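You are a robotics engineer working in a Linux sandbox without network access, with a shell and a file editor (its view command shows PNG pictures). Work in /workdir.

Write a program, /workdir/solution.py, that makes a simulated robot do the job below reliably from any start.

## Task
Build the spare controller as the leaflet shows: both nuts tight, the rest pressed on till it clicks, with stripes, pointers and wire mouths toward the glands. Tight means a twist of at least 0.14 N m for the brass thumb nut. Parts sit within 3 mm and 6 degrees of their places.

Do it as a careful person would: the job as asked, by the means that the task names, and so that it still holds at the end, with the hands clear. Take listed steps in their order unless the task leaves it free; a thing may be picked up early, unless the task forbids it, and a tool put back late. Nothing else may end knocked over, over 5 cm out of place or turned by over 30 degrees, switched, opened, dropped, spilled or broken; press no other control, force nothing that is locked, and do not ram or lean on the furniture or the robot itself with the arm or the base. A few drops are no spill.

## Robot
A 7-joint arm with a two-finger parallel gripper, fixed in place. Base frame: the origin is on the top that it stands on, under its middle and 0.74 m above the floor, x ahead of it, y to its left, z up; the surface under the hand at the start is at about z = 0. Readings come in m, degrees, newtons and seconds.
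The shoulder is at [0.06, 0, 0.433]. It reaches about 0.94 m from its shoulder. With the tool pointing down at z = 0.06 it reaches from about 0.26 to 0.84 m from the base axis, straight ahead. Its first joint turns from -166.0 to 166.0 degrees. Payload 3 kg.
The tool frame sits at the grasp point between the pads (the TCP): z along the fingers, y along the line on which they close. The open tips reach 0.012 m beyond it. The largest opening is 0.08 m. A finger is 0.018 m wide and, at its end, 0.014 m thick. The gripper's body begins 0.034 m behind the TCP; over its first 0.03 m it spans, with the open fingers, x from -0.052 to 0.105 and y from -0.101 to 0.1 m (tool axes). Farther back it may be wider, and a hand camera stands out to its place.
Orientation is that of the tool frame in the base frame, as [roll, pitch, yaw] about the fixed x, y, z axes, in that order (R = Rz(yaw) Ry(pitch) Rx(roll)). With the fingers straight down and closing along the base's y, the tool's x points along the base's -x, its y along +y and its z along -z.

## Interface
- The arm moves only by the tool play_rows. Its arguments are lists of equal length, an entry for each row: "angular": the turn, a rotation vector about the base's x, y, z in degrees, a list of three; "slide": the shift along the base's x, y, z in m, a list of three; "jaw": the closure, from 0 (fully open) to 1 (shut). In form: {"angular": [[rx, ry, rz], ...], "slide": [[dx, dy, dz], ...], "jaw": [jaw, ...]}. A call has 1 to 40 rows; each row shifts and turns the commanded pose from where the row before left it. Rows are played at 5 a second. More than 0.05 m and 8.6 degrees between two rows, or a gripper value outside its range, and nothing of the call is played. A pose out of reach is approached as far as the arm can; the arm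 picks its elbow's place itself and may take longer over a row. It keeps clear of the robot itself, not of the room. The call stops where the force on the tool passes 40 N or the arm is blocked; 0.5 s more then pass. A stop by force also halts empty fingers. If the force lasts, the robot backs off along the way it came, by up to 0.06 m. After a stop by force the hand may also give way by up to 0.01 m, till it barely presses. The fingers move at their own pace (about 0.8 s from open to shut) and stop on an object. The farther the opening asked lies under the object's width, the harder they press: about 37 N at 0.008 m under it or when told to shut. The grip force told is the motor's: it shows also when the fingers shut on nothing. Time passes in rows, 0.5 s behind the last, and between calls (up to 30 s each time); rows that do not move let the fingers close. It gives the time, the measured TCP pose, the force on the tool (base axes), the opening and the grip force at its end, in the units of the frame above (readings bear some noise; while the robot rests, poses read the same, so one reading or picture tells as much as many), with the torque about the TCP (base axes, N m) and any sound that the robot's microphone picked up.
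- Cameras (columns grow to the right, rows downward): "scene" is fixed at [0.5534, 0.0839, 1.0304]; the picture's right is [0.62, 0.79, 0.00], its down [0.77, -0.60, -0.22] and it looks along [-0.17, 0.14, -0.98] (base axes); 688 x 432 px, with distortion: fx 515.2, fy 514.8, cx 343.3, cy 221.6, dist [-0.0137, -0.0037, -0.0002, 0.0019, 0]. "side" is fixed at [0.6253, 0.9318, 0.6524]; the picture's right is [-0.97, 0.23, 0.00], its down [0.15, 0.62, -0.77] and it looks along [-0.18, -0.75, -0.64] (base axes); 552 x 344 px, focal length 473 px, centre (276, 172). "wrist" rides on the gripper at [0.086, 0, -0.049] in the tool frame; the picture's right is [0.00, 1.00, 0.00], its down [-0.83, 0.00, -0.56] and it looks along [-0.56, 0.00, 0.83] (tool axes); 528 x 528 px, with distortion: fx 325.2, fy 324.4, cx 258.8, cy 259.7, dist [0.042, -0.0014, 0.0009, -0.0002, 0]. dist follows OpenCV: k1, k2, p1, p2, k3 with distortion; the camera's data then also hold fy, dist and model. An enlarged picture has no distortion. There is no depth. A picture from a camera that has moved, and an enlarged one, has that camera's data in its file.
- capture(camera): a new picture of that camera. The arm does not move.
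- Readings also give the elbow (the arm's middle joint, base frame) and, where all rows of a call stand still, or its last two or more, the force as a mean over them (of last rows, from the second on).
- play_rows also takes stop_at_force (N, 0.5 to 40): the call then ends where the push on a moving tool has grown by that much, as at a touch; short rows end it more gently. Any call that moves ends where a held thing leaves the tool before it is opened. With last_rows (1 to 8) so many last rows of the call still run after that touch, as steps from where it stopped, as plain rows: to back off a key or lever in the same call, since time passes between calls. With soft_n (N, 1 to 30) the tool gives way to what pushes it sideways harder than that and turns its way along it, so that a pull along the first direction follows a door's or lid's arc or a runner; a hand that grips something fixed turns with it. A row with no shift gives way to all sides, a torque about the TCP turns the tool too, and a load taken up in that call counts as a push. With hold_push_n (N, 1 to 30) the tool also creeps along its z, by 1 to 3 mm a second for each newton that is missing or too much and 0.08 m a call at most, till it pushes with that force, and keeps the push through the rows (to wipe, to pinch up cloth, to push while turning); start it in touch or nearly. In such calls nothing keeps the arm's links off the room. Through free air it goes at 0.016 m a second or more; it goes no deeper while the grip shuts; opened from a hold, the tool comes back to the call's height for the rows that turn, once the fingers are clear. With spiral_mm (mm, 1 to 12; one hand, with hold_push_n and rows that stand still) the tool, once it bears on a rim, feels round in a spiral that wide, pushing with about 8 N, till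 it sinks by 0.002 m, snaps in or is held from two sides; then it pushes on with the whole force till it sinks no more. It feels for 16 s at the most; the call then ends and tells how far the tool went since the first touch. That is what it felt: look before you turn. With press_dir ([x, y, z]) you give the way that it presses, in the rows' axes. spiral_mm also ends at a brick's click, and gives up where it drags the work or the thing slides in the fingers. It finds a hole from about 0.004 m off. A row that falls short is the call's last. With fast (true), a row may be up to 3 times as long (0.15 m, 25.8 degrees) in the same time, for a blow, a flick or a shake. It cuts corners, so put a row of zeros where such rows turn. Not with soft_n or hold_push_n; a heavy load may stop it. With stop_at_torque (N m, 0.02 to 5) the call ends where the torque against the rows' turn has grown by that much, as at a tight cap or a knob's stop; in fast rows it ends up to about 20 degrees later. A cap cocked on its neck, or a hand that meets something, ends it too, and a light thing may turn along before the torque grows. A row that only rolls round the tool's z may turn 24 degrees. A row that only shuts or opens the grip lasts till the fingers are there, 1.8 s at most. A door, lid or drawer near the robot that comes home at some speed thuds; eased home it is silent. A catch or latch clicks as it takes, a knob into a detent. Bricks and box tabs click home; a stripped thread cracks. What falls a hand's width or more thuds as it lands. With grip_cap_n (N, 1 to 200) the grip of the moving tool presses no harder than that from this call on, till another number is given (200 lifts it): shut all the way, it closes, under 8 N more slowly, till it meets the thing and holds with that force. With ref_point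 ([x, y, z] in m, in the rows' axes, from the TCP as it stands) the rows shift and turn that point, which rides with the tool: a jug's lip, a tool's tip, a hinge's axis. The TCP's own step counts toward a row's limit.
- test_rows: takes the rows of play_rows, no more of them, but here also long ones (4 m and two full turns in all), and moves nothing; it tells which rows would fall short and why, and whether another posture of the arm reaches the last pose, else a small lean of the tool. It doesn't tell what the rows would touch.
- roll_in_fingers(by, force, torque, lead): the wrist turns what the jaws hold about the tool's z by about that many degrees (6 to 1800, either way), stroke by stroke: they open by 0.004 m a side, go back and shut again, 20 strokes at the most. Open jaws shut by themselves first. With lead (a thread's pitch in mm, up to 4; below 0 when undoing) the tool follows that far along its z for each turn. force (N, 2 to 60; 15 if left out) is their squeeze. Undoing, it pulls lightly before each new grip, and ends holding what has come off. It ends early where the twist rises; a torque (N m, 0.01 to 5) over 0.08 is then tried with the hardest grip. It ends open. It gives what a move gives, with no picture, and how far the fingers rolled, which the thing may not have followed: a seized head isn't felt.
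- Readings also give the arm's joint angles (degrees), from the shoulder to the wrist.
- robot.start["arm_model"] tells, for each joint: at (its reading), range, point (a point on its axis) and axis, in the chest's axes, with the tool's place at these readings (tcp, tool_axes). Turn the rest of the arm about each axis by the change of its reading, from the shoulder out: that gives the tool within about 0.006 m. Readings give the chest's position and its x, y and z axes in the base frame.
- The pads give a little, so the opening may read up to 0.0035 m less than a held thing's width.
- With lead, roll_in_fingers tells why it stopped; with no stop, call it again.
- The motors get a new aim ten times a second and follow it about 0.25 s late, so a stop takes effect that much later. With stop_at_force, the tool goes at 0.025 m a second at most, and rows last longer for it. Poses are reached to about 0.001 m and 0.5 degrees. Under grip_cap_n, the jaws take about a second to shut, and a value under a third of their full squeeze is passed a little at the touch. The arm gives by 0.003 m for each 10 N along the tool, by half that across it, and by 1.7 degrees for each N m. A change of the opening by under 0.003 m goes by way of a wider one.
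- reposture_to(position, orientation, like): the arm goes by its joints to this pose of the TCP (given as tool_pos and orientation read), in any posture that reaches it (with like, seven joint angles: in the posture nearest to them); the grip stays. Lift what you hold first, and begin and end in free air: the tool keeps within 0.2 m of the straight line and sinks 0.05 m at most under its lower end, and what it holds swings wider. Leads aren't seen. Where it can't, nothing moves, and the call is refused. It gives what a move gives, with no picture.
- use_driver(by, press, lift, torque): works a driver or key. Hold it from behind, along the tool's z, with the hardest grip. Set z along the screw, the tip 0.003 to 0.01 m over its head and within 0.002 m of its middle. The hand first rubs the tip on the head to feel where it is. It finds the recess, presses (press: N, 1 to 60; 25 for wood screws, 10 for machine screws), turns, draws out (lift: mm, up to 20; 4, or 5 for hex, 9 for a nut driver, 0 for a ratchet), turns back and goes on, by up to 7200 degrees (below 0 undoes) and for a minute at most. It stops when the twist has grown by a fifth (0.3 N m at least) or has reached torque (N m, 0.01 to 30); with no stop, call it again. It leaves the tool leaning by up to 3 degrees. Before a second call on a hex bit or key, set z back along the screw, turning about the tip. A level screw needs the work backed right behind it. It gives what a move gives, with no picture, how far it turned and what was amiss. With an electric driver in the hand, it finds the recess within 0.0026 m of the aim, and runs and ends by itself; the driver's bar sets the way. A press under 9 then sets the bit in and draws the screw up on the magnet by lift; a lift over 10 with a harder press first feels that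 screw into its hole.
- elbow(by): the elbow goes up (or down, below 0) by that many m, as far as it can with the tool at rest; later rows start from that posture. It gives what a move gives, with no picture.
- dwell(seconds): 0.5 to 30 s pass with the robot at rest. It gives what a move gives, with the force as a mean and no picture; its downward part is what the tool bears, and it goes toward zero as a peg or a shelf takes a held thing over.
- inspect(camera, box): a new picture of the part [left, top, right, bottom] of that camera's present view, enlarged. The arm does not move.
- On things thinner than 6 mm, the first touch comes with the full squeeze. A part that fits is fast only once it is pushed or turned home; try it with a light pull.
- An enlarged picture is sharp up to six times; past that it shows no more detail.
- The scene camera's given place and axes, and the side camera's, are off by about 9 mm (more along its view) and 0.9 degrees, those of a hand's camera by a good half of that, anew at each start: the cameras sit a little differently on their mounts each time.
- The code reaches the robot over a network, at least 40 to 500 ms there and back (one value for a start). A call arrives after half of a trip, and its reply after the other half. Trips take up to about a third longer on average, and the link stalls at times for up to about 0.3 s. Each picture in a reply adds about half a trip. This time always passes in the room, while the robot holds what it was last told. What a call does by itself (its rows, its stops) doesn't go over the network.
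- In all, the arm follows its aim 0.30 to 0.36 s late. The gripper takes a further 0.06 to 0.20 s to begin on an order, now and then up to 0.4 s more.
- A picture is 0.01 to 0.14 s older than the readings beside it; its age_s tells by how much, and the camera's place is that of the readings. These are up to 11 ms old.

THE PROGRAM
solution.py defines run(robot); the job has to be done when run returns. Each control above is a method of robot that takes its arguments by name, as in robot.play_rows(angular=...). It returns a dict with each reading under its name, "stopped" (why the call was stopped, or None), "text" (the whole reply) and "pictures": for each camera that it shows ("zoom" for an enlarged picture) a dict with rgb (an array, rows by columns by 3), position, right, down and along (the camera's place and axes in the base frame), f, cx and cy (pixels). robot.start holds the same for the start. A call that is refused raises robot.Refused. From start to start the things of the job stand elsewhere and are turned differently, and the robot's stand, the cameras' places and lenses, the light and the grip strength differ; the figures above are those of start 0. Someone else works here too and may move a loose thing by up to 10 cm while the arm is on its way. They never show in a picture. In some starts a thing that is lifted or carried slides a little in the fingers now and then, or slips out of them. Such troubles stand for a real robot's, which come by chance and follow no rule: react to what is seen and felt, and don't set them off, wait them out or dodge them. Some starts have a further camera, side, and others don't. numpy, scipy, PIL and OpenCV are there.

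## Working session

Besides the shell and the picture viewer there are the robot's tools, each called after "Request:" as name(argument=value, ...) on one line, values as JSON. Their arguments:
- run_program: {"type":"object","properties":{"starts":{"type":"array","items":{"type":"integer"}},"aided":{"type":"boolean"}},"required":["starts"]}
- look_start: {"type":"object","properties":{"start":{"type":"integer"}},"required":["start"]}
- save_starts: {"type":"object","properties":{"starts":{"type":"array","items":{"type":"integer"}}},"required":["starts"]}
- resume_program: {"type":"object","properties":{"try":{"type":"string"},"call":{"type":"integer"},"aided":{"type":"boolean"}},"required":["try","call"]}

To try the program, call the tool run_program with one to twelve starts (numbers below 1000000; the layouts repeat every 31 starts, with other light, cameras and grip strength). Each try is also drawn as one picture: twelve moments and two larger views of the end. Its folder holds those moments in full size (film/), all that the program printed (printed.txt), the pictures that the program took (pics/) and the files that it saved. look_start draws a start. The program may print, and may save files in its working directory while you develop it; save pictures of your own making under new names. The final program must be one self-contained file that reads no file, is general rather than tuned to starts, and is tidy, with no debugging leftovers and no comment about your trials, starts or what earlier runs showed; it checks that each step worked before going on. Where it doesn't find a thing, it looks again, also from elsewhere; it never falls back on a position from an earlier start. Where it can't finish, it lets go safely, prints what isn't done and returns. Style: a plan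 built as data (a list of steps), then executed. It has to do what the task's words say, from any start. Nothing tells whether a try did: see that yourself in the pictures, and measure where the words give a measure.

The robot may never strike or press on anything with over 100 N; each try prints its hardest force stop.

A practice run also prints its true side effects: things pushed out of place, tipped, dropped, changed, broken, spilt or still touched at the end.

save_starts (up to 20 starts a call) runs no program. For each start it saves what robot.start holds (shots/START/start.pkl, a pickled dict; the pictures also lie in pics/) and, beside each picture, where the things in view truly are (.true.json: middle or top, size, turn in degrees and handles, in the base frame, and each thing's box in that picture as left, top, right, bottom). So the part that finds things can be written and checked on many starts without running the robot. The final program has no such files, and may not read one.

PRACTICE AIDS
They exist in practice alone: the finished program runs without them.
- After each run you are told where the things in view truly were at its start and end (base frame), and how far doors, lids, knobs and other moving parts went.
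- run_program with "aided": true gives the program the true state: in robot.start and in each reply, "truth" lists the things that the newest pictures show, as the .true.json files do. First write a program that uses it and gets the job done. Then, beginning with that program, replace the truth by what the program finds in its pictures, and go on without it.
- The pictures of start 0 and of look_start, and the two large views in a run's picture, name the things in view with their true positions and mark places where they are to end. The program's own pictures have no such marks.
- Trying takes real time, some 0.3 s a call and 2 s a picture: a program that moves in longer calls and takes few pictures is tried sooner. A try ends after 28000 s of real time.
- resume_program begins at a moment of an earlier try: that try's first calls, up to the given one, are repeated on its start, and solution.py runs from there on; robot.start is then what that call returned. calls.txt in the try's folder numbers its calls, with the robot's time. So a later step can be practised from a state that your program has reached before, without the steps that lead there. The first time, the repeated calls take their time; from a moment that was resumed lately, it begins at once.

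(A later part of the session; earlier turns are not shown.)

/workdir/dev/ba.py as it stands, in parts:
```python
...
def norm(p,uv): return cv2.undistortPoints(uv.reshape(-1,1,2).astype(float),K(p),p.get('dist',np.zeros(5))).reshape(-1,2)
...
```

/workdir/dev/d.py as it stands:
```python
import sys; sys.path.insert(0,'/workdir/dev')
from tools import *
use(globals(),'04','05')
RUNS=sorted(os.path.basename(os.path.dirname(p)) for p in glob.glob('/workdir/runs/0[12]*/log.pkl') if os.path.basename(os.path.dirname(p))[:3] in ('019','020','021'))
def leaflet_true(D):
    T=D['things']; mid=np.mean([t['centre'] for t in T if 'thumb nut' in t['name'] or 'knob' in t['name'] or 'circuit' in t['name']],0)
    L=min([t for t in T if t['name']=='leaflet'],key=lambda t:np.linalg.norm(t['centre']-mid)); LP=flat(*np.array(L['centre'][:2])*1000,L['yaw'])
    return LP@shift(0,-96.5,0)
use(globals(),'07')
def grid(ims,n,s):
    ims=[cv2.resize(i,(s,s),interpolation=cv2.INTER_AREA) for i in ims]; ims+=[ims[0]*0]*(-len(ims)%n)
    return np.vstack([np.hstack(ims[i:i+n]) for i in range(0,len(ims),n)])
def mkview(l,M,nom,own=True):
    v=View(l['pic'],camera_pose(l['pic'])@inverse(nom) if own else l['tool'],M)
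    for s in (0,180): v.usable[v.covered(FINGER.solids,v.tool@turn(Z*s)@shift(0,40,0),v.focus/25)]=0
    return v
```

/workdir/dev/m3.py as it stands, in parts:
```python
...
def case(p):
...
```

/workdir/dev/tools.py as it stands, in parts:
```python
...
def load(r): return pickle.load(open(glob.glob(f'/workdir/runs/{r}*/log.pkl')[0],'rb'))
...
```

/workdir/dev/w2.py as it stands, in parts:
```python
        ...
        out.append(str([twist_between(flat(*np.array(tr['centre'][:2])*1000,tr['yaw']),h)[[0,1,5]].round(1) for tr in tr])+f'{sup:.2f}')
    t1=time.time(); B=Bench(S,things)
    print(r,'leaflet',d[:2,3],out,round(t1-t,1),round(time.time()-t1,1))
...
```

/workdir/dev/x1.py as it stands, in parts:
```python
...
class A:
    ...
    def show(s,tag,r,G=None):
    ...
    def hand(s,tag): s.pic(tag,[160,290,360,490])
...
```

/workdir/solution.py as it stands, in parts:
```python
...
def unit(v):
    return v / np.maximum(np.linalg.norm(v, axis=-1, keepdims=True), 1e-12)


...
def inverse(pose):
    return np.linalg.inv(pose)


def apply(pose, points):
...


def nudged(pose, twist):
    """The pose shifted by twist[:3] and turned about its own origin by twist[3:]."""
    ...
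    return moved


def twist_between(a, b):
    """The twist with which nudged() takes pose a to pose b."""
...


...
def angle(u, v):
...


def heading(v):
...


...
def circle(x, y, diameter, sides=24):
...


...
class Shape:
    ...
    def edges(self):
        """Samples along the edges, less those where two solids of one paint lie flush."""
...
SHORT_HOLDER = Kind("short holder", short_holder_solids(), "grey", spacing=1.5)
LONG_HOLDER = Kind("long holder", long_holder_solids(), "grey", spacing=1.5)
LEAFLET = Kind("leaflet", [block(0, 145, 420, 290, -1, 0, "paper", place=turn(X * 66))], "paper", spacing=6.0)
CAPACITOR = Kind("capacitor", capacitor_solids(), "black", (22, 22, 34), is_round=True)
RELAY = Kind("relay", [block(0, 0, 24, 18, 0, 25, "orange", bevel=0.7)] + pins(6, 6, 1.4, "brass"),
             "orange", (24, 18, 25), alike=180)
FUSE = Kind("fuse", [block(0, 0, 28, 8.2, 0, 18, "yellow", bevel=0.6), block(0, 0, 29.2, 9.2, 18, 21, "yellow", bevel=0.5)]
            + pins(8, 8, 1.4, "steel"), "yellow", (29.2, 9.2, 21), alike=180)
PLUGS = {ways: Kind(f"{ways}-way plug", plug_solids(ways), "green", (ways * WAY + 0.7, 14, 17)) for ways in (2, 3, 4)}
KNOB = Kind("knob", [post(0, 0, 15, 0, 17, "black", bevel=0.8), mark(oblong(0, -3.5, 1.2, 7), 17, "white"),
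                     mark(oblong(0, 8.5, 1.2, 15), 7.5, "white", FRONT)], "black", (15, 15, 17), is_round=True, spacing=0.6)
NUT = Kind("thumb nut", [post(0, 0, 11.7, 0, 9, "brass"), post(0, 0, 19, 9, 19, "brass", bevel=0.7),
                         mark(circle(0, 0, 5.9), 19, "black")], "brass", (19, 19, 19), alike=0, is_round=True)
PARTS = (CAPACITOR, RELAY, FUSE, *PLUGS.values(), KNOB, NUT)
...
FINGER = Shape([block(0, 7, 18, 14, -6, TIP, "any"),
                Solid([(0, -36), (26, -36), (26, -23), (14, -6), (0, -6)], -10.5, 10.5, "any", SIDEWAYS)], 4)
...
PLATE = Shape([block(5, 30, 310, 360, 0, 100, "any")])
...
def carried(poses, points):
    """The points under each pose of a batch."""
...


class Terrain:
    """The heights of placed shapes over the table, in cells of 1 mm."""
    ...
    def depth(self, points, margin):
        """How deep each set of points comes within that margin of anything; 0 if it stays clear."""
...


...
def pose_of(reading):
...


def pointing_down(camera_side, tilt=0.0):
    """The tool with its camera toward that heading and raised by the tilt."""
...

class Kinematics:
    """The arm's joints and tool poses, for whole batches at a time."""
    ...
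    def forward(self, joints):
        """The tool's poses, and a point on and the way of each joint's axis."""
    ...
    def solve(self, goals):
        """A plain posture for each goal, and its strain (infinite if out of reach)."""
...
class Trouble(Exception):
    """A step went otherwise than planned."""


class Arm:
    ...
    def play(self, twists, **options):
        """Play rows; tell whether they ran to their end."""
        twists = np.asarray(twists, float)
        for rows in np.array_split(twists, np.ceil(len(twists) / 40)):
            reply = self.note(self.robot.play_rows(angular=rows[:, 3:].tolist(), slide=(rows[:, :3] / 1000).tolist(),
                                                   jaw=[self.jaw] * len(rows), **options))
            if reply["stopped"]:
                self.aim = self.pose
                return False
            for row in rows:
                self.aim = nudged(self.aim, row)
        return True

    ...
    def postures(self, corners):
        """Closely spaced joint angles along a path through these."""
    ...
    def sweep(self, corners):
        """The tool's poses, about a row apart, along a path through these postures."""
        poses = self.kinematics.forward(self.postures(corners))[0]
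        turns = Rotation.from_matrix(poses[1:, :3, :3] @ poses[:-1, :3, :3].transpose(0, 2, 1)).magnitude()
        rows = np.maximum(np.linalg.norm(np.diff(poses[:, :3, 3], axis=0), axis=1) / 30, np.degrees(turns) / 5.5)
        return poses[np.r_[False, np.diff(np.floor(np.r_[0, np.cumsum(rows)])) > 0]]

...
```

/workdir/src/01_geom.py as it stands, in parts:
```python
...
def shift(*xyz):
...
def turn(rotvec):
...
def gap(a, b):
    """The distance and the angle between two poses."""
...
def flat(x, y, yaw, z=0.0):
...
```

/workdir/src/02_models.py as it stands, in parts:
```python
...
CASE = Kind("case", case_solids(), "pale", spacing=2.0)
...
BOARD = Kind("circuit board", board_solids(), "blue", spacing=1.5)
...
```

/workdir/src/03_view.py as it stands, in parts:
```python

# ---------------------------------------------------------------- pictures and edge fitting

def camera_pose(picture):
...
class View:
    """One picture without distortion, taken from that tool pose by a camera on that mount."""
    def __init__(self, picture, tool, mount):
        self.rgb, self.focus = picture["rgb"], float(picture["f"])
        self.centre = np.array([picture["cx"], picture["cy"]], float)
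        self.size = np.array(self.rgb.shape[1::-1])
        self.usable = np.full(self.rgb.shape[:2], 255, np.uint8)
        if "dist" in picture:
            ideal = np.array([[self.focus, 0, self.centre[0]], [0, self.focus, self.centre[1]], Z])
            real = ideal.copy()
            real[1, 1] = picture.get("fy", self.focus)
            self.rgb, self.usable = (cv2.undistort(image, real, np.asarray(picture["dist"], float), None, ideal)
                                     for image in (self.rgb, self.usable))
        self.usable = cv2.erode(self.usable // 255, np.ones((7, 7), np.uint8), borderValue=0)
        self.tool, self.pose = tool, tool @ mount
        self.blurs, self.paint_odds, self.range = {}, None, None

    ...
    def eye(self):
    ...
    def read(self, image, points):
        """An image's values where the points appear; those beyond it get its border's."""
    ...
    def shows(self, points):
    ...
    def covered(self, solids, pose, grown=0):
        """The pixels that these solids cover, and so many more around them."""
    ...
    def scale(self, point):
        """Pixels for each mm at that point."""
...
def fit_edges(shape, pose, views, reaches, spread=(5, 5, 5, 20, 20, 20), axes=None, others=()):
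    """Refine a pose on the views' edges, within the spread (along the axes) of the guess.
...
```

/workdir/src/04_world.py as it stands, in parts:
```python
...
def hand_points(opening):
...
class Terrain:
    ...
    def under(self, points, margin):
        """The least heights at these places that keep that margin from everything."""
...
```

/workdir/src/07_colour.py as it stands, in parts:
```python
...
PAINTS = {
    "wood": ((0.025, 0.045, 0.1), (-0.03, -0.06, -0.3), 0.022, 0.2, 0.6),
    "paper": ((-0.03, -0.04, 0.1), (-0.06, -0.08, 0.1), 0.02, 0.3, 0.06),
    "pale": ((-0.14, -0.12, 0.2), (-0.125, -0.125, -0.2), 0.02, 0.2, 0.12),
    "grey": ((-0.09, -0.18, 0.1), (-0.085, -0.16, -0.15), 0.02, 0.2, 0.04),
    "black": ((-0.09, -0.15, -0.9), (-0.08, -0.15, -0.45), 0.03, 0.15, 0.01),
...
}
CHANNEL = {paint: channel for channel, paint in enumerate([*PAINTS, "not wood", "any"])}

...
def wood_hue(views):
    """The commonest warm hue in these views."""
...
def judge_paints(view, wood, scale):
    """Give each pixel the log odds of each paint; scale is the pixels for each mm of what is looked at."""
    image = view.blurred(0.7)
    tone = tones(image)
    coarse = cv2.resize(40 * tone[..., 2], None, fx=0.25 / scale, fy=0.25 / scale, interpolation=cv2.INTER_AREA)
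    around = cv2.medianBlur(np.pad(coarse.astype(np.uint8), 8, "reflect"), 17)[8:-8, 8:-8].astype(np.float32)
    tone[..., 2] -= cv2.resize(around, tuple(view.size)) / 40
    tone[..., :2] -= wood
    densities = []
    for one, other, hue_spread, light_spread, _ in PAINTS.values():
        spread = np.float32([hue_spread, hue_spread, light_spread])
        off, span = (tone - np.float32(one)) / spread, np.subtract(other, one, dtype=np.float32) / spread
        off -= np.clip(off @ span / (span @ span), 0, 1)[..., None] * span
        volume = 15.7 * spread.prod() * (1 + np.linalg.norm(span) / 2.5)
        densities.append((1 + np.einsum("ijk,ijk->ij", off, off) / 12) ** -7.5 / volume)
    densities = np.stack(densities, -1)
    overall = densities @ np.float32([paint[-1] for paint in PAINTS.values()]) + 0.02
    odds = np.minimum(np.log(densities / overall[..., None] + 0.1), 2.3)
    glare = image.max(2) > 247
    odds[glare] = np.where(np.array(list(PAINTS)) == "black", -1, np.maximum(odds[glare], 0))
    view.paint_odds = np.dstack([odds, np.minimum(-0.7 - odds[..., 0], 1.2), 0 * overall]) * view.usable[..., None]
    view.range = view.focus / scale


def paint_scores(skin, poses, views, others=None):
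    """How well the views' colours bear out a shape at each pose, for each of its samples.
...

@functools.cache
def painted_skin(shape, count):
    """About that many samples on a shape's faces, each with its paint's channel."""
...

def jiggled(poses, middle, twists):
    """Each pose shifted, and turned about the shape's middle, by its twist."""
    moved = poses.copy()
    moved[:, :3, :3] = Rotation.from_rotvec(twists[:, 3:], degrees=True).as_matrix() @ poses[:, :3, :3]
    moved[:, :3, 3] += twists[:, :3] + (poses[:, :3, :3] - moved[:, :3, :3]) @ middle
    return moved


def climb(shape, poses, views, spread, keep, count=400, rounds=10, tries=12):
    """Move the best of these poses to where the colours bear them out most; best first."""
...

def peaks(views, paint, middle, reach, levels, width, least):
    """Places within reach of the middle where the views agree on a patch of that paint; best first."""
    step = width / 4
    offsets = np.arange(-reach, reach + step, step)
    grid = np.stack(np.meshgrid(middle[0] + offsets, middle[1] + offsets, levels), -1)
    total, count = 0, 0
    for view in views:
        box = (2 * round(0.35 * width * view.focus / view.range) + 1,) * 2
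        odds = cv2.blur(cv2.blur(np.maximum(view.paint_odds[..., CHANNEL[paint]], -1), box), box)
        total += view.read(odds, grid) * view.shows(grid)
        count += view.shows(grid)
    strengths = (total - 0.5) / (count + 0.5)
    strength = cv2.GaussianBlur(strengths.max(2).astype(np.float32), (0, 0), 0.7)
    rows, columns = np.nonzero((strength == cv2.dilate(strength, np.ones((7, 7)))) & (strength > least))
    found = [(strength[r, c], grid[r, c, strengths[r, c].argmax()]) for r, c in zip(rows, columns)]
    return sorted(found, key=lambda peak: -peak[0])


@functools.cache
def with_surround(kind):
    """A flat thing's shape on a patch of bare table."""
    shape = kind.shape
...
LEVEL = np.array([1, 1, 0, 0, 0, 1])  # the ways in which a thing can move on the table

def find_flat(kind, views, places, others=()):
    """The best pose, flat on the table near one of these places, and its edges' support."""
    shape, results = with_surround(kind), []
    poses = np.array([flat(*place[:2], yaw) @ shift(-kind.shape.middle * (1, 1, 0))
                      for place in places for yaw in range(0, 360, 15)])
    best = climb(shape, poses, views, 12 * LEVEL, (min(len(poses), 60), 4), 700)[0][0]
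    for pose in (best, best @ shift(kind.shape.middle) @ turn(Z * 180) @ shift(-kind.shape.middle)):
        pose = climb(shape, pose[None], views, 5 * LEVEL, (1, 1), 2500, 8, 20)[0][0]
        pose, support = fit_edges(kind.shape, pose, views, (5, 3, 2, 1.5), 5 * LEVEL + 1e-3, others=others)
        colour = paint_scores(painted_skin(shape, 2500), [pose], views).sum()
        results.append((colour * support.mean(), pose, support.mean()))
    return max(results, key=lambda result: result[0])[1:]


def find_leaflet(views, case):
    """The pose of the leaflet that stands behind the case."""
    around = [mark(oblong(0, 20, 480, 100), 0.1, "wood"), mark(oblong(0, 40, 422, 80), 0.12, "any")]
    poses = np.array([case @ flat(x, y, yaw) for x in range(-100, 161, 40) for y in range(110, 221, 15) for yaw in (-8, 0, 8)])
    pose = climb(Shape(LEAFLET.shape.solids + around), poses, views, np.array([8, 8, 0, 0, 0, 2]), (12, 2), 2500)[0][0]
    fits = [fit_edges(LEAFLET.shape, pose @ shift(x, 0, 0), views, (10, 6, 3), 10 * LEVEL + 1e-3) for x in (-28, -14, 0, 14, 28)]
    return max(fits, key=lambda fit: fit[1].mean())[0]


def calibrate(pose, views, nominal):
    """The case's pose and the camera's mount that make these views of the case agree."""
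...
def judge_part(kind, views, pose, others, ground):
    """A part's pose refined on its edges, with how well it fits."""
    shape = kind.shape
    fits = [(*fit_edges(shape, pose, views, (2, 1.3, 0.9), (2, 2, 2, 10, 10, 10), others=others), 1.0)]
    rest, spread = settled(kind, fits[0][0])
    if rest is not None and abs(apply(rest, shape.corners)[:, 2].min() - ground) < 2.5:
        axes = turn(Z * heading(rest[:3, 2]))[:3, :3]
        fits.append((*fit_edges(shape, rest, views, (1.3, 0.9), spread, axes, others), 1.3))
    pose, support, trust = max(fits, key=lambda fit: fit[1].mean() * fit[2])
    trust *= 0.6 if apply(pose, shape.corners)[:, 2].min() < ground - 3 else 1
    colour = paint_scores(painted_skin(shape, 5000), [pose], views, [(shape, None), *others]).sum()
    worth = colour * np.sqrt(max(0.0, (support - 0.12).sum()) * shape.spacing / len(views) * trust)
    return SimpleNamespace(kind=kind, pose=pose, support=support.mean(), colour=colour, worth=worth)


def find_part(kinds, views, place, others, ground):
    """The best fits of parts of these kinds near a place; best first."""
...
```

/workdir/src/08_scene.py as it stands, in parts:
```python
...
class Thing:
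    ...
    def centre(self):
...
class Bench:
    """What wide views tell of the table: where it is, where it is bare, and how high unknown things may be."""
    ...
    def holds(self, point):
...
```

View /tmp/a.png

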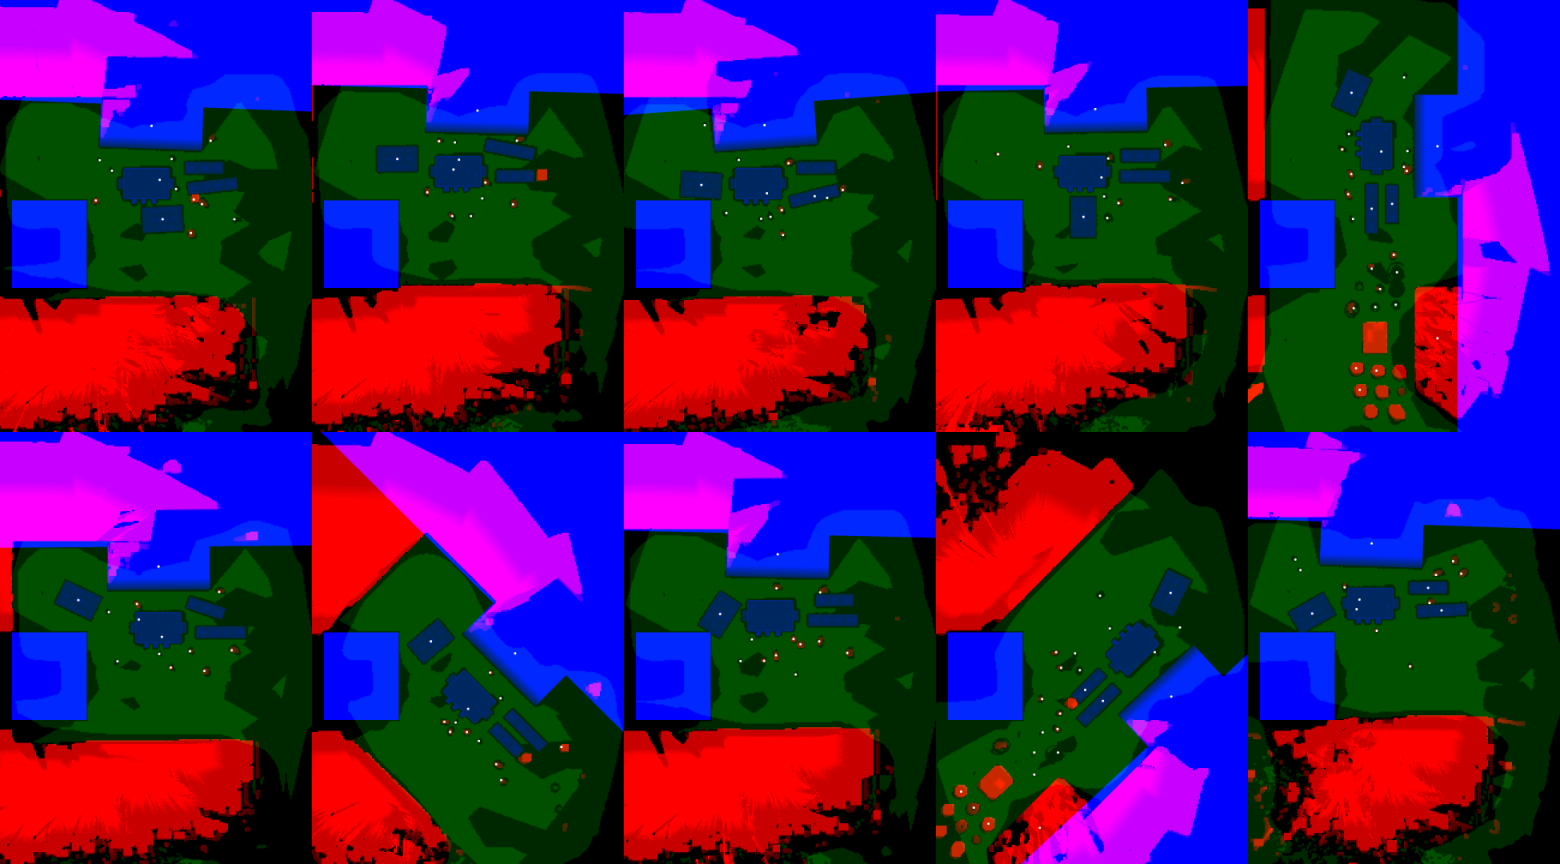

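```bash
cd /workdir; python - <<'E'
p='src/07_colour.py'; s=open(p).read()
a=s.index('def find_flat('); b=s.index('def find_leaflet(')
s=s[:a]+'''def find_flat(kind, views, places):
    """The best pose, flat on the table near one of these places, and its edges' support."""
    shape, middle, guesses, fits = with_surround(kind), kind.centre * (1, 1, 0), [], []
    for place in places:
        showing = [view for view in views if view.shows(place)]
        poses = np.array([flat(*place[:2], yaw) @ shift(-middle) for yaw in range(0, 360, 15)])
        poses, scores = climb(shape, poses, showing, 14 * LEVEL, (12, 1), 700)
        guesses.append((scores[0], poses[0], showing))
    for _, guess, showing in sorted(guesses, key=lambda guess: -guess[0]):
        if len(fits) < 4 and all(gap(guess, pose)[0] > 30 for pose, _ in fits):
            ways = []
            for pose in (guess, guess @ shift(middle) @ turn(Z * 180) @ shift(-middle)):
                pose = climb(shape, pose[None], showing, 5 * LEVEL, (1, 1), 2500, 8, 20)[0][0]
                pose, support = fit_edges(kind.shape, pose, showing, (5, 3, 2, 1.5), 5 * LEVEL + 1e-3)
                colour = paint_scores(painted_skin(shape, 2500), [pose], showing).sum()
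                ways.append((max(colour, 0) * support.mean(), pose, support.mean() * (colour > 0)))
            fits.append(max(ways, key=lambda way: way[0])[1:])
    return max(fits, key=lambda fit: fit[1], default=(None, 0.0))


'''+s[b:]
open(p,'w').write(s)
p='dev/w2.py'; s=open(p).read()
s=s.replace("    t1=time.time(); B=","""    S0=[mkview(l,M,M) for l in L if l['tag']=='survey']
    for v in S0: judge_paints(v,w,.68)
    c,cs=find_flat(CASE,S0,[q for s,q in peaks(S0,'pale',(300,0),700,[10],80,0.5)[:12]]); b,bs=find_flat(BOARD,S,[q for s,q in peaks(S,'blue',case[:2,3],700,[3],70,-.3)[:4]])
    out+=[np.round(gap(c,case)),round(cs,2),np.round(gap(b,board)),round(bs,2)]
    t1=time.time(); B=""")
open(p,'w').write(s)
E
export OMP_NUM_THREADS=1 OPENBLAS_NUM_THREADS=1; (python dev/w2.py 0 5 & python dev/w2.py 5 10; wait) | sed 's/array//g;s/np.float64//g'
```

```text
019_start64 leaflet [-0.58  1.95] ['[]0.21', '[]0.24', ([4., 0.]), (0.11), ([0., 0.]), (0.25)] 13.0 0.5
019_start65 leaflet [1.36 3.1 ] ['[]0.24', '[]0.29', ([3., 0.]), (0.19), ([1., 0.]), (0.34)] 16.7 0.7
019_start66 leaflet [-0.68  2.09] ['[([-1.6,  1.1,  0.1])]0.18', '[]0.21', ([3., 0.]), (0.16), ([1., 0.]), (0.23)] 20.6 0.7
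019_start67 leaflet [1.47 2.58] ['[]0.22', '[]0.23', ([7., 0.]), (0.14), ([0., 0.]), (0.28)] 21.7 0.6
019_start68 leaflet [-1.35  1.75] ['[([-0. ,  0.6, -0.1])]0.27', '[([-0. ,  0.3,  0. ])]0.28', ([11.,  0.]), (0.12), ([1., 0.]), (0.23)] 21.6 0.4
019_start69 leaflet [ 0.82 -0.  ] ['[]0.24', '[]0.27', ([4., 0.]), (0.17), ([1., 0.]), (0.32)] 15.6 0.6
019_start70 leaflet [1.56 2.02] ['[]0.20', '[]0.26', ([7., 0.]), (0.1), ([0., 0.]), (0.31)] 18.2 0.8
019_start71 leaflet [1.68 0.77] ['[]0.25', '[]0.26', ([4., 0.]), (0.17), ([1., 0.]), (0.28)] 18.9 0.9
019_start72 leaflet [-1.22  3.33] ['[([-0.2,  0.2, -0.1])]0.29', '[([ 0.1, -0. ,  0. ])]0.30', ([7., 0.]), (0.1), ([1., 0.]), (0.24)] 24.5 0.7
019_start73 leaflet [0.32 1.82] ['[([ 0.5,  0.4, -0.4])]0.24', '[([0.3, 0.5, 0.1])]0.27', ([3., 0.]), (0.13), ([0., 0.]), (0.3)] 19.7 0.4
```

```bash
cd /workdir; ls runs/019_start64/pics | wc -l; grep -h -i "heard" runs/01*/printed.txt | head -3; tail -22 runs/016_start0/printed.txt | cut -c1-260; python - <<'E'
import pickle
D=pickle.load(open('runs/019_start64/log.pkl','rb')); print({k:(v if k not in('arm_model','truth','text') else '..') for k,v in D['start'].items()}); print(D['start']['text'][-700:]); print({k:v for k,v in D['log'][20]['pic'].items() if k!='rgb'},D['log'][20]['pic']['rgb'].shape)
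E
```

```text
102
mv 551.1 [527.7 143.6  40.8] [ 2.7 -1.3 -0.4 -0.  -0.1 -0.1] F [3.4, -2.2, 0.0] [-0.03, -0.04, 0.0] w 0.0149 37.0 ['mean force: [2.68, -1.62, 1.19]', 'heard: snap']
mv 95.4 [339.8 320.3  92.3] [-0.2 -0.2 -0.7  0.2 -0.1 -0.3] F [0.5, -0.4, 0.3] [0.01, 0.02, 0.02] w 0.0227 37.2 
    plug three-way terminal plug [ 1.03 -0.2   9.3 ] [0.339, 0.321, 0.083] 40.0 0
go 101.5 [531.  249.6  73.4] [-0.   0.  -0.2 -0.  -0.1 -0.2] F [-0.6, -0.5, -0.9] [0.03, 0.01, -0.01] w 0.0227 36.5 
mv 102.7 [531.4 249.3  53.3] [ 0.4 -0.3 -0.3  0.  -0.1 -0.1] F [0.3, 0.1, 0.3] [-0.02, -0.01, 0.0] w 0.0227 36.6 
    hover three-way terminal plug [ 2.03 -0.19 10.3 ] [0.533, 0.248, 0.043] -135.0 0
mv 105.2 [531.4 249.5  48. ] [ 0.4 -0.1  8.4  0.  -0.1 -0.1] F [-0.1, 0.7, 1.0] [-0.03, 0.01, 0.01] w 0.0227 36.9 ["stopped in row 9: the force on the tool changed by as much as was asked; the commanded pose now lies on the row's line, as far along as the tool
    touch three-way terminal plug [ 2.17 -0.05 10.  ] [0.533, 0.248, 0.038] -135.0 0
mv 106.9 [531.5 249.4  47.9] [ 0.1 -0.1  0.9  0.   0.   0. ] F [0.2, 0.3, 3.6] [-0.03, -0.01, -0.01] w 0.0227 37.1 ['mean force: [-0.29, -0.21, 2.5]']
mv 108.5 [531.9 249.6  47.8] [ 0.5  0.1  1.8 -0.1 -0.1 -0. ] F [-0.7, 0.4, 3.9] [-0.01, 0.01, 0.02] w 0.0227 36.9 ['mean force: [-0.79, -0.07, 4.52]']
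mv 110.0 [532.4 249.3  47.9] [ 1.  -0.2  2.9 -0.  -0.1  0. ] F [-0.4, -0.4, 6.1] [-0.01, -0.01, -0.01] w 0.0227 36.9 ['mean force: [-0.22, 0.45, 6.5]']
mv 111.6 [532.4 250.   47.8] [ 1.   0.5  3.8 -0.1 -0.2 -0.1] F [-0.5, -2.2, 9.1] [-0.03, -0.03, 0.0] w 0.0227 37.1 ['mean force: [-0.88, -1.18, 9.26]']
mv 113.2 [532.5 250.2  47.8] [ 1.1  0.7  4.8 -0.1 -0.2 -0.1] F [-1.0, -1.1, 11.4] [-0.06, -0.02, 0.03] w 0.0227 36.8 ['mean force: [-0.91, -1.07, 11.65]']
mv 114.7 [532.6 250.3  47.7] [ 1.2  0.8  5.7 -0.1 -0.2 -0.1] F [-1.1, -1.8, 13.7] [-0.06, -0.03, -0.01] w 0.0227 36.6 ['mean force: [-1.55, -1.42, 13.65]']
mv 116.3 [532.5 250.1  47.7] [ 1.1  0.6  6.7 -0.  -0.3  0. ] F [-0.3, -0.2, 15.7] [-0.02, -0.02, -0.04] w 0.0227 36.8 ['mean force: [-1.35, -0.84, 15.79]']
mv 117.9 [532.6 250.   47.7] [ 1.2  0.5  7.7 -0.  -0.3  0. ] F [-1.6, -1.3, 18.3] [-0.1, 0.03, 0.02] w 0.0227 37.3 ['mean force: [-1.86, -1.02, 18.08]']
mv 119.5 [533.1 250.1  47.8] [ 1.7  0.6  8.8 -0.1 -0.2 -0.1] F [-4.4, -3.5, 20.8] [-0.14, 0.0, -0.02] w 0.0227 36.9 ['mean force: [-4.18, -3.02, 21.59]']
mv 121.0 [533.3 249.9  47.8] [ 1.9  0.4  9.8 -0.  -0.3 -0.1] F [-4.4, -2.5, 23.1] [-0.13, 0.02, 0.01] w 0.0227 36.6 ['mean force: [-3.96, -2.25, 23.33]']
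mv 122.6 [533.4 249.8  47.8] [ 2.   0.3 10.8 -0.1 -0.4 -0.1] F [-3.2, -2.5, 23.8] [-0.14, 0.04, 0.0] w 0.0227 37.2 ['mean force: [-3.41, -2.48, 23.22]']
    in three-way terminal plug [ 1.63 -0.52  9.81] [0.535, 0.249, 0.038] -135.0 0
grip 124.9 [533.2 249.6  48.2]  F [1.1, 0.2, 0.0] [-0.02, 0.0, -0.01] w 0.0297 0.1 ['mean force: [-0.07, 0.0, 0.12]']
    open three-way terminal plug [-14.7    1.4   19.09] [0.522, 0.259, 0.029] -135.0 101
mv 126.3 [530.4 250.   86.3] [-1.   0.5 -0.7  0.1  0.1 -0. ] F [-0.8, 0.5, 0.0] [-0.02, -0.02, 0.01] w 0.0297 0.1 
{'stopped': None, 'text': '..', 't': 0.0, 'tool_pos': [0.4274, 0.3615, 0.3353], 'orientation': [-180.0, 0.0, 180.0], 'contact_force': [0.2, -0.3, -0.9], 'ft_torque': [0.03, -0.01, -0.03], 'gripper_width': 0.08, 'grasp_force': 0.1, 'joint angles': [44.1, 1.7, 0.4, 131.7, 0.0, 46.6, 44.6], 'elbow': [0.1238, 0.0665, 0.7437], 'chest position': [-0.0001, -0.0002, 0.4331], 'chest axes': [[1.0, -0.0004, 0.0], [0.0004, 1.0, 0.0], [0.0, 0.0, 1.0]], 'truth': '..', 'arm_model': '..'}
t: 0.0
tool_pos: [0.4274, 0.3615, 0.3353]
orientation: [-180.0, 0.0, 180.0]
contact_force: [0.2, -0.3, -0.9]
ft_torque: [0.03, -0.01, -0.03]
gripper_width: 0.08
grasp_force: 0.1
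joint angles: [44.1, 1.7, 0.4, 131.7, 0.0, 46.6, 44.6]
elbow: [0.1238, 0.0665, 0.7437]
chest position: [-0.0001, -0.0002, 0.4331]
chest axes: [[1.0, -0.0004, 0.0], [0.0004, 1.0, 0.0], [0.0, 0.0, 1.0]]
{'position': array([0.2955, 0.1336, 0.2526]), 'right': array([-1.4e-03,  1.0e+00,  8.0e-04]), 'down': array([8.274e-01, 7.000e-04, 5.617e-01]), 'along': array([ 0.5617,  0.0015, -0.8274]), 'f': 692.4, 'cx': 260.3, 'cy': 231.1, 'age_s': 0.024} (528, 528, 3)
```

```bash
cd /workdir; cat > src/06_arm.py <<'E'


# ---------------------------------------------------------------- moving

class Trouble(Exception):
    """A step went otherwise than planned."""


class Arm:
    """The robot's controls, in mm and poses. Its load is the Hold on what it carries, if anything."""

    TUCKED = np.array([0, -17, 0, 152, 0, 45, 0])  # a posture high over the middle of the table
    TUCKS = np.array([0, 1, 1, 1, 1, 1, 0])
    STILL = np.zeros((1, 6))

    def __init__(self, robot):
        self.robot, self.kinematics, self.load, self.sounds = robot, Kinematics(robot.start), None, ""
        self.note(robot.start)
        self.aim, self.jaw, self.lens = self.pose, 0.0, robot.start["pictures"]["wrist"]
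        self.mount = inverse(self.pose) @ camera_pose(self.lens)

    def note(self, reply):
        self.reply, self.pose = reply, pose_of(reply)
        self.joints = np.asarray(reply["joint angles"], float)
        self.opening = 1000 * reply["gripper_width"]
        self.sounds += " ".join(line for line in reply["text"].splitlines() if line.startswith("heard"))
        if self.load and self.opening < self.load.width - 4.5:
            raise Trouble(f"the {self.load.kind.name} is no longer in the fingers")
        return reply

    def play(self, twists, **options):
        """Play rows; tell whether they ran to their end."""
        twists = np.asarray(twists, float)
        for rows in np.array_split(twists, np.ceil(len(twists) / 40)):
            reply = self.robot.play_rows(angular=rows[:, 3:].tolist(), slide=(rows[:, :3] / 1000).tolist(),
                                         jaw=[self.jaw] * len(rows), **options)
            self.aim = pose_of(reply) if reply["stopped"] else functools.reduce(nudged, rows, self.aim)
            if self.note(reply)["stopped"]:
                return False
        return True

    def glide(self, *goals, step=45.0, bend=8.0, rest=0, **options):
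        """Move straight through the goals, by that many mm and degrees a row at most, then rest some rows."""
        twists = []
        for start, goal in zip((self.aim, *goals), goals):
            distance, turned = gap(start, goal)
            count = int(np.ceil(max(distance / step, turned / bend, 1)))
            twists += [twist_between(start, goal) / count] * count
        return self.play(np.r_[twists, self.STILL.repeat(rest, 0)], **options)

    def rise(self, by, **options):
        return self.glide(shift(0, 0, by) @ self.aim, **options)

    def settle(self, goal, within=0.35):
        """Make up for what the hand falls beside a goal nearby."""
        for _ in range(5):
            error = twist_between(self.pose, goal)
            if np.linalg.norm(error[:2]) < within and abs(error[2]) < 1 and np.linalg.norm(error[3:]) < 0.4:
                break
            if not self.glide(nudged(self.aim, 0.8 * error), step=10, bend=3, rest=1):
                raise Trouble("the hand can't get to its place")

    def grip(self, opening, force=200):
        self.jaw = float(np.clip(1 - opening / 80, 0, 1))
        self.play(self.STILL, grip_cap_n=force)

    def points(self):
        """Points all over the hand and its load."""
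        load = [apply(self.load.pose, self.load.kind.shape.edges.points[::6])] if self.load else []
        return np.concatenate([hand_points(self.opening), *load])

    def sweep(self, corners):
        """The tool's poses, about a row apart, along a path through these postures."""
        legs = [np.linspace(a, b, 2 + int(np.abs(b - a).max() / 1.5))[1:] for a, b in zip(corners, corners[1:])]
        poses = self.kinematics.forward(np.concatenate([[corners[0]], *legs]))[0]
        turns = Rotation.from_matrix(poses[1:, :3, :3] @ poses[:-1, :3, :3].transpose(0, 2, 1)).magnitude()
        rows = np.maximum(np.linalg.norm(np.diff(poses[:, :3, 3], axis=0), axis=1) / 30, np.degrees(turns) / 5.5)
        return poses[np.r_[False, np.diff(np.floor(np.r_[0, np.cumsum(rows)])) > 0]]

    def route(self, goal, joints, terrain):
        """The clearest way to a goal, from the direct one to the one with the arm tucked up at both ends."""
        points, routes = self.points(), []
        for out, back in sorted(itertools.product((0, 0.08, 0.2, 0.45, 0.7, 1), repeat=2), key=sum):
            over = [end + share * self.TUCKS * (self.TUCKED - end) for end, share in ((self.joints, out), (joints, back))]
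            poses = np.r_[self.sweep([self.joints, *over, joints]), [goal]]
            risk = terrain.depth(carried(poses, points), 10).sum()
            routes.append((risk + out + back, poses))
            if not risk:
                break
        return min(routes, key=lambda route: route[0])[1]

    def raise_elbow(self):
        try:
            self.note(self.robot.elbow(by=0.3))
        except self.robot.Refused:
            pass

    def travel(self, goal, terrain):
        """Go through free air to a goal."""
        joints = self.kinematics.solve([goal])[0][0]
        for _ in range(3):
            arrived = self.glide(*self.route(goal, joints, terrain), rest=2)
            if not arrived and "force" in self.reply["stopped"]:
                raise Trouble("the hand met something on its way")
            if not arrived or np.abs(self.joints - joints).max() > 30:
                self.raise_elbow()
            if arrived:
                return
        raise Trouble("the arm can't get there")
E
python - <<'E'
p='/workdir/src/07_colour.py'; s=open(p).read()
a=s.index('def peaks('); b=s.index('@functools.cache\ndef with_surround')
s=s[:a]+'''def peaks(views, paint, middle, reach, levels, width, least):
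    """Places within reach of the middle where the views agree on a patch of that paint; best first."""
    step = width / 4
    corner, cells = np.asarray(middle[:2]) - reach, int(2 * reach / step) + 1
    sums = np.zeros((len(levels), cells, cells, 2), np.float32)
    for view in views:
        box = (2 * round(0.35 * width * view.focus / view.range) + 1,) * 2
        odds = cv2.blur(cv2.blur(np.maximum(view.paint_odds[..., CHANNEL[paint]], -1), box), box)
        image = np.dstack([odds * view.usable, view.usable]).astype(np.float32)
        for total, level in zip(sums, levels):
            grid = view.lens @ view.pose[:3, :3].T @ np.c_[X * step, Y * step, np.r_[corner, level] - view.eye]
            total += cv2.warpPerspective(image, grid, (cells, cells), flags=cv2.INTER_LINEAR | cv2.WARP_INVERSE_MAP)
    strengths = (sums[..., 0] - 0.5) / (sums[..., 1] + 0.5)
    strength = cv2.GaussianBlur(strengths.max(0), (0, 0), 0.7)
    rows, columns = np.nonzero((strength == cv2.dilate(strength, np.ones((7, 7)))) & (strength > least))
    found = [(strength[r, c], np.r_[corner + (c * step, r * step), levels[strengths[:, r, c].argmax()]])
             for r, c in zip(rows, columns)]
    return sorted(found, key=lambda peak: -peak[0])


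'''+s[b:]
s=s.replace('''    worth = colour * np.sqrt(max(0.0, (support - 0.12).sum()) * shape.spacing / len(views) * trust)
    return SimpleNamespace(kind=kind, pose=pose, support=support.mean(), colour=colour, worth=worth)
''','''    worth = colour * np.sqrt(max(0.0, (support - 0.12).sum()) * shape.spacing / len(views) * trust)
    return SimpleNamespace(kind=kind, pose=pose, support=support.mean(), colour=colour, worth=worth)
''')
s=s.replace('''def jiggled(''','''def likeness(shape, pose, views, others):
    """The mean log odds of a placed shape's paints, over what the views show of it."""
    skin, others = painted_skin(shape, 3000), [(shape, None), *others]
    shown = SimpleNamespace(**{**vars(skin), "channels": np.where(skin.channels == CHANNEL["any"], -2, -1)})
    return paint_scores(skin, [pose], views, others).sum() / (paint_scores(shown, [pose], views, others).sum() + 10)


def jiggled(''')
s=s.replace('''[*PAINTS, "not wood", "any"])}''','''[*PAINTS, "not wood", "any", "shown"])}''')
s=s.replace('''np.where(skin.channels == CHANNEL["any"], -2, -1)''','''np.where(skin.channels == CHANNEL["any"], CHANNEL["any"], CHANNEL["shown"])''')
s=s.replace('''    view.paint_odds = np.dstack([odds, np.minimum(-0.7 - odds[..., 0], 1.2), 0 * overall]) * view.usable[..., None]''','''    more = [np.minimum(-0.7 - odds[..., 0], 1.2), np.zeros_like(overall), np.ones_like(overall)]
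    view.paint_odds = np.dstack([odds, *more]) * view.usable[..., None]''')
open(p,'w').write(s)
p='/workdir/src/03_view.py'; s=open(p).read()
s=s.replace('''        if "dist" in picture:
            ideal = np.array([[self.focus, 0, self.centre[0]], [0, self.focus, self.centre[1]], Z])
            real = ideal.copy()
''','''        self.lens = np.array([[self.focus, 0, self.centre[0]], [0, self.focus, self.centre[1]], Z])
        if "dist" in picture:
            real = self.lens.copy()
''').replace("None, ideal)","None, self.lens)")
open(p,'w').write(s)
E
cat >> src/08_scene.py <<'E'

    def forget(self, point, radius):
        """What stands at that point has become known."""
        cv2.circle(self.heights, (point[:2] - Terrain.CORNER).astype(int).tolist(), int(radius), 0.0, -1)


class Scene:
    """The things on the table, as the hand's camera finds them."""

    LOOKS = np.array([pointing_down(side, tilt) for side in range(0, 360, 30) for tilt in (-20, 0, 20)]).repeat(4, 0)
    SIGHTS = np.tile([(0, -0.45), (0, 0.05), (0.45, -0.3), (-0.45, -0.3)], (36, 1))  # past the fingers
    LEVELS = np.arange(4, 50, 3)

    def __init__(self, arm):
        self.arm, self.mount, self.chance = arm, arm.mount, np.random.default_rng(0)
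        self.things, self.wide = [Thing(PLATE, np.eye(4))], []
        self.wood = self.bench = self.case = None

    def of(self, *kinds):
        return [thing for thing in self.things if thing.kind in kinds]

    def add(self, kind, pose):
        thing = Thing(kind, pose)
        self.things.append(thing)
        return thing

    def around(self, point, reach=70, but=None):
        """The placed shapes that may hide something near a point."""
        return [thing.placed for thing in self.things if thing is not but
                and thing.kind.shape.distance(apply(inverse(thing.pose), [point]), reach)[0] < reach]

    def terrain(self, *without, ground=0.0):
        return Terrain([(thing.kind.bulk, thing.pose) for thing in self.things if thing not in without], ground)

    def airspace(self, floor):
        """The terrain with the unknown things in it, and nowhere lower than the floor."""
        return self.terrain(ground=np.maximum(self.bench.heights, floor) if self.bench else 275)

    def go(self, goal, floor=45):
        """Lift the hand clear of what is under it and take it to the goal."""
        arm = self.arm
        buried = self.terrain(ground=floor).depth(apply(arm.pose, arm.points()), 10)
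        if buried > 2:
            arm.rise(min(buried + 3, 140), step=15)
        arm.travel(goal, self.airspace(floor))

    def picture(self, target=None, field=None, fringe=4.0):
        """A view from where the hand is: all that it shows, or that many mm around the target."""
        arm, lens = self.arm, self.arm.lens
        if field is None:
            reply = arm.robot.capture(camera="wrist")
        else:
            seen, size = apply(inverse(arm.pose @ self.mount), target), np.array(lens["rgb"].shape[1::-1])
            half = min(lens["f"] * field / 2 / seen[2], size.min() / 2 - 1)
            middle = np.clip((lens["cx"], lens["cy"]) + lens["f"] * seen[:2] / seen[2], half, size - 1 - half)
            reply = arm.robot.inspect(camera="wrist", box=np.r_[middle - half, middle + half].astype(int).tolist())
        picture = next(iter(reply["pictures"].values()))
        view = View(picture, camera_pose(picture) @ inverse(arm.mount), self.mount)
        for side in (0, 180):
            finger = view.tool @ turn(Z * side) @ shift(0, arm.opening / 2, 0)
            view.usable[view.covered(FINGER.solids, finger, fringe * view.focus / 100)] = 0
        if target is not None:
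            judge_paints(view, self.wood, view.scale(target))
        return view

    def look(self, target, count, distance, field=None, slant=35, spin=0):
        """Views of a place from that many sides; with spin, the hand is also turned between them."""
        arm, tools = self.arm, self.LOOKS.copy()
        room = max(0.78 - field / 2 / distance, 0) if field else 0.2
        sights = unit(np.c_[np.clip(self.SIGHTS, -room, room), np.ones(len(tools))])
        rays = np.einsum("nij,nj->ni", (tools @ self.mount)[:, :3, :3], sights)
        tools[:, :3, 3] = target - rays * distance - tools[:, :3, :3] @ self.mount[:3, 3]
        joints, costs = arm.kinematics.solve(tools)
        costs += self.airspace(130).depth(carried(tools, arm.points()), 10)
        near = [part for part in self.of(*PARTS) if np.linalg.norm(part.centre - target) < 12]
        line = target - rays[:, None] * np.arange(8, distance, 3)[:, None]
        costs += np.minimum(self.terrain(*near).depth(line, 0), 15) / 3
        costs += np.abs(np.degrees(np.arccos(-rays[:, 2])) - slant) / 10 + 0.5 * self.chance.random(len(tools))
        views = []
        while len(views) < count and costs.min() < 40:
            best = (costs + np.minimum(np.abs(joints - arm.joints).max(1) / 30, 6)).argmin()
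            apart = np.degrees(np.arccos(np.clip(rays @ rays[best], -1, 1)))
            costs += np.maximum(0, 1.65 * slant - apart) / 6 + spin * np.maximum(0, tools[:, :3, 0] @ tools[best, :3, 0])
            costs[best] = np.inf
            self.go(tools[best], 130)
            views.append(self.picture(target, field))
        return views

    def survey(self):
        """Wide views from high up, all round the arm's reach."""
        views, along = [], unit(np.array([110 + 60 * self.chance.random(), 0, -480]))
        bearings = np.linspace(-87.5, 87.5, 8) + self.chance.uniform(-6, 6)
        for bearing in bearings[::1 if heading(self.arm.pose[:3, 3]) < 0 else -1]:
            right, camera = unit(np.cross(-Y * np.sign(bearing), along)), shift(400, 0, 480)
            camera[:3, :3] = np.c_[right, np.cross(along, right), along]
            self.go(turn(Z * bearing) @ camera @ inverse(self.mount))
            views.append(self.picture())
        self.wood = wood_hue(views) if self.wood is None else self.wood
        for view in views:
            judge_paints(view, self.wood, view.focus / 480)
        return views

    def survey_site(self):
        """Wide views of the table around the case."""
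        targets = apply(self.case.pose, [(x, -60, 0) for x in (-300, -60, 180, 420)])
        targets = sorted(targets, key=lambda target: np.linalg.norm(target - self.arm.pose[:3, 3]))
        return [view for target in targets for view in self.look(target, 2, 450, slant=20)]

    def claim(self, views, things):
        """Keep what known things cover from being taken for something new."""
        for view, thing in itertools.product(views, things):
            solids, grown = thing.kind.shape.solids, view.focus / view.range
            if thing.kind in (LEAFLET, PLATE):
                view.paint_odds[view.covered(solids, thing.pose)] = 0
            for paint in {solid.paint for solid in solids} & {"black", "green", "yellow", "brass", "orange", "grey"}:
                own = [solid for solid in solids if solid.paint in (paint, "any")]
                odds = view.paint_odds[..., CHANNEL[paint]]
                np.minimum(odds, -0.2, out=odds, where=view.covered(own, thing.pose, grown))

    def find_case(self):
        """Find the case and the leaflet, and from the case learn how the camera sits on the hand."""
        for _ in range(3):
            self.things, self.bench, self.wide = self.of(PLATE), None, self.survey()
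            places = [place for _, place in peaks(self.wide, "pale", (300, 0), 700, [10], 80, 0.5)]
            pose, support = find_flat(CASE, self.wide, places[:12])
            if support < 0.05:
                continue
            self.case, leaflet = self.add(CASE, pose), self.add(LEAFLET, find_leaflet(self.wide, pose))
            self.wide += self.survey_site()
            self.bench = Bench(self.wide, self.things)
            close = self.look(self.case.centre, 4, 300, 300, spin=3)
            showing = [view for view in self.wide if view.shows(pose[:3, 3])]
            pose, mount, support = calibrate(pose, close + showing[:4], self.arm.mount)
            if support > 0.12:
                self.case.pose, self.mount, self.wide = pose, mount, self.wide + close
                for view in self.wide:
                    view.pose = view.tool @ mount
                leaflet.pose = find_leaflet(self.wide, pose)
                return
        raise Trouble("the case wasn't found")

    def find_lying(self, kind, views, width):
        """Add a flat thing that these views show on the table, if they do."""
        found = peaks(views, kind.paint, self.case.centre, 750, [4], width, -0.3)
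        pose, support = find_flat(kind, views, [place for _, place in found if self.bench.holds(place)][:8])
        if support > 0.16:
            self.claim(views, [self.add(kind, pose)])
        return support > 0.16

    def study(self, place, paint):
        """Look closely at a place and add the part of that paint that lies there, if there is one."""
        views = self.look(place, 3, 250, 130)
        self.claim(views, self.things)
        found = peaks(views, paint, place, 36, self.LEVELS, 12, 0.3) if len(views) > 1 else []
        if not found:
            return None
        place = max(found, key=lambda peak: peak[0] - np.linalg.norm(peak[1][:2] - place[:2]) / 30)[1]
        ground = self.terrain().under(place + np.c_[circle(0, 0, 18, 12), np.zeros(12)], 0).min()
        others = self.around(place)
        fits = find_part([kind for kind in PARTS if kind.paint == paint], views, place, others, ground * (ground > 1))
        if not fits or fits[0].support < 0.2 or likeness(fits[0].kind.shape, fits[0].pose, views, others) < 0.5:
            return None
        part = Thing(fits[0].kind, fits[0].pose)
        self.things = [thing for thing in self.things if np.linalg.norm(thing.centre - part.centre) > 8
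                       or thing.kind not in PARTS] + [part]
        self.bench.forget(part.centre, part.kind.shape.radius + 12)
        self.claim(self.wide, [part])
        return part

    def pursue(self, kind, count):
        """Study the likeliest places in the wide views until that many parts of a kind are known."""
        misses = []
        while len(self.of(kind)) < count and len(misses) < 3:
            found = peaks(self.wide, kind.paint, self.case.centre, 750, self.LEVELS[::3], 12, -0.2)
            places = [place for _, place in found if self.bench.holds(place) and np.hypot(*place[:2]) < 960
                      and all(np.linalg.norm(place[:2] - missed[:2]) > 20 for missed in misses)]
            if not places:
                break
            known = len(self.things)
            if not self.study(places[0], kind.paint) or len(self.things) == known:
                misses.append(places[0])
        return len(self.of(kind)) >= count

    def take_stock(self, wanted):
        """Find the case, the board, the holders and so many parts of each kind, as far as they show."""
        self.find_case()
        self.claim(self.wide, self.things)
        for kind, width in ((BOARD, 70), (LONG_HOLDER, 40), (SHORT_HOLDER, 40)):
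            self.find_lying(kind, self.wide, width)
        self.bench = Bench(self.wide, self.things)
        for kind, count in wanted.items():
            self.pursue(kind, count)
E
cat > dev/hook.py <<'E'


# ======== development only
import pickle,time
np.set_printoptions(precision=2,suppress=True,linewidth=200)
LOG=[]; TRUTH={}
NAMES={'capacitor':'capac','relay':'relay','fuse':'blade fuse','2-way plug':'two-way','3-way plug':'three-way','4-way plug':'four-way','knob':'control knob','thumb nut':'thumb nut','circuit board':'circuit b','short holder':'short parts','long holder':'long parts'}
class Spy:
    def __init__(s,r): s.r=r; s.start=r.start; s.Refused=r.Refused; s.n=0; s.truth=[]; s.t=0
    def __getattr__(s,name):
        f=getattr(s.r,name)
        def call(**k):
            s.n+=1; r=f(**k); s.t=r.get('t',s.t)
            if name in('capture','inspect'):
                s.truth=r.get('truth') or []
                for t in s.truth:
                    if 'centre' in t: TRUTH[t['name'],tuple(np.round(t['centre'],2))]=t
                p=dict(list(r['pictures'].values())[0]); p['rgb']=cv2.imencode('.png',p['rgb'])[1]
                LOG.append(dict(n=s.n,pic=p,tool=pose_of(r) if 'tool_pos' in r else None,truth=s.truth,w=r.get('gripper_width')))
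            return r
        return call
def say(*a): print(f'[{SPY.n} {SPY.t:.0f}]',*a,flush=True)
def versus(kind,pose):
    T=[t for t in SPY.truth if NAMES.get(kind.name,'??') in t['name'] and 'centre' in t]
    if not T: return 'no truth'
    c=apply(pose,kind.shape.middle); t=min(T,key=lambda t:np.linalg.norm(np.array(t['centre'])*1000-c))
    dy=(heading(pose[:3,0])-t['yaw']+180)%360-180; dy=0 if not kind.alike else (dy+90)%180-90 if kind.alike==180 else dy
    return f"err {(c-np.array(t['centre'])*1000).round(1)} yaw {dy:.0f} tilt {angle(pose[:3,2],Z):.0f}/{t['tilt']}"
def wrap(owner,name,after):
    f=owner[name] if isinstance(owner,dict) else getattr(owner,name)
    def g(*a,**k):
        r=f(*a,**k); after(r,*a,**k); return r
    if isinstance(owner,dict): owner[name]=g
    else: setattr(owner,name,g)
def dump(scene,**more):
    pickle.dump(dict(log=LOG,truth=list(TRUTH.values()),nominal=scene.arm.mount,mount=scene.mount,wood=scene.wood,heights=scene.bench and scene.bench.heights[::5,::5],bare=scene.bench and scene.bench.bare,things=[(t.kind.name,t.pose) for t in scene.things],start={k:v for k,v in SPY.start.items() if k!='pictures'},**more),open('log.pkl','wb'))
E
cat > dev/p1.py <<'E'
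LAST=[0]
wrap(globals(),'calibrate',lambda r,p,v,n: say('calibrate',round(r[2],3),twist_between(n,r[1]).round(1),round(heading(r[0][:3,0]),1)))
wrap(globals(),'find_flat',lambda r,k,*a: r[1]<(.08 if k is CASE else .2) and say('flat',k.name,round(r[1],2)))
wrap(globals(),'likeness',lambda r,*a: LAST.__setitem__(0,r))
def st(r,s,place,paint):
    v=r and versus(r.kind,r.pose)
    if r:
        import re; x=[float(u) for u in re.findall(r'-?\d+\.?\d*',v)]
        if len(x)==6 and np.linalg.norm(np.array(x[:3])-(0,0,.6))<1.8 and abs(x[3])<4 and abs(x[4]-x[5])<3 and LAST[0]>1: return
    say('study',paint,place.round(),r and (r.kind.name,v),round(LAST[0],2))
wrap(Scene,'study',st)
ELB=[]
def travel(f):
    def g(s):
        j=s.joints.copy(); p=s.pose; t=SPY.t; f(s); ELB.append((j.round(),s.joints.round(),np.round(gap(p,s.pose),1),round(SPY.t-t,1),s.reply['stopped']))
    return g
Arm.raise_elbow=travel(Arm.raise_elbow)
wrap(Arm,'glide',lambda r,s,*a,**k: r or say('stopped',s.reply['stopped'][:100],s.joints.round()))
def run(robot):
    global SPY
    SPY=Spy(robot); arm=Arm(SPY); scene=Scene(arm); W={CAPACITOR:2,KNOB:2,NUT:2,RELAY:1,FUSE:1,**{k:1 for k in PLUGS.values()}}
    try: scene.take_stock(W)
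    finally:
        dump(scene); say('missing',[k.name for k,n in {**W,BOARD:1,LONG_HOLDER:1,SHORT_HOLDER:1}.items() if len(scene.of(k))!=n],len(LOG),'elbow',len(ELB),ELB[:1])
E
cat > mk <<'E'
#!/bin/sh
cat src/*.py "$@" > solution.py
E
./mk dev/hook.py dev/p1.py; python -c "import solution"; python dev/w2.py 0 1
```

```text
019_start64 leaflet [-0.58  1.95] ['[]0.21', '[]0.24', array([4., 0.]), np.float64(0.11), array([0., 0.]), np.float64(0.25)] 17.9 0.6
```

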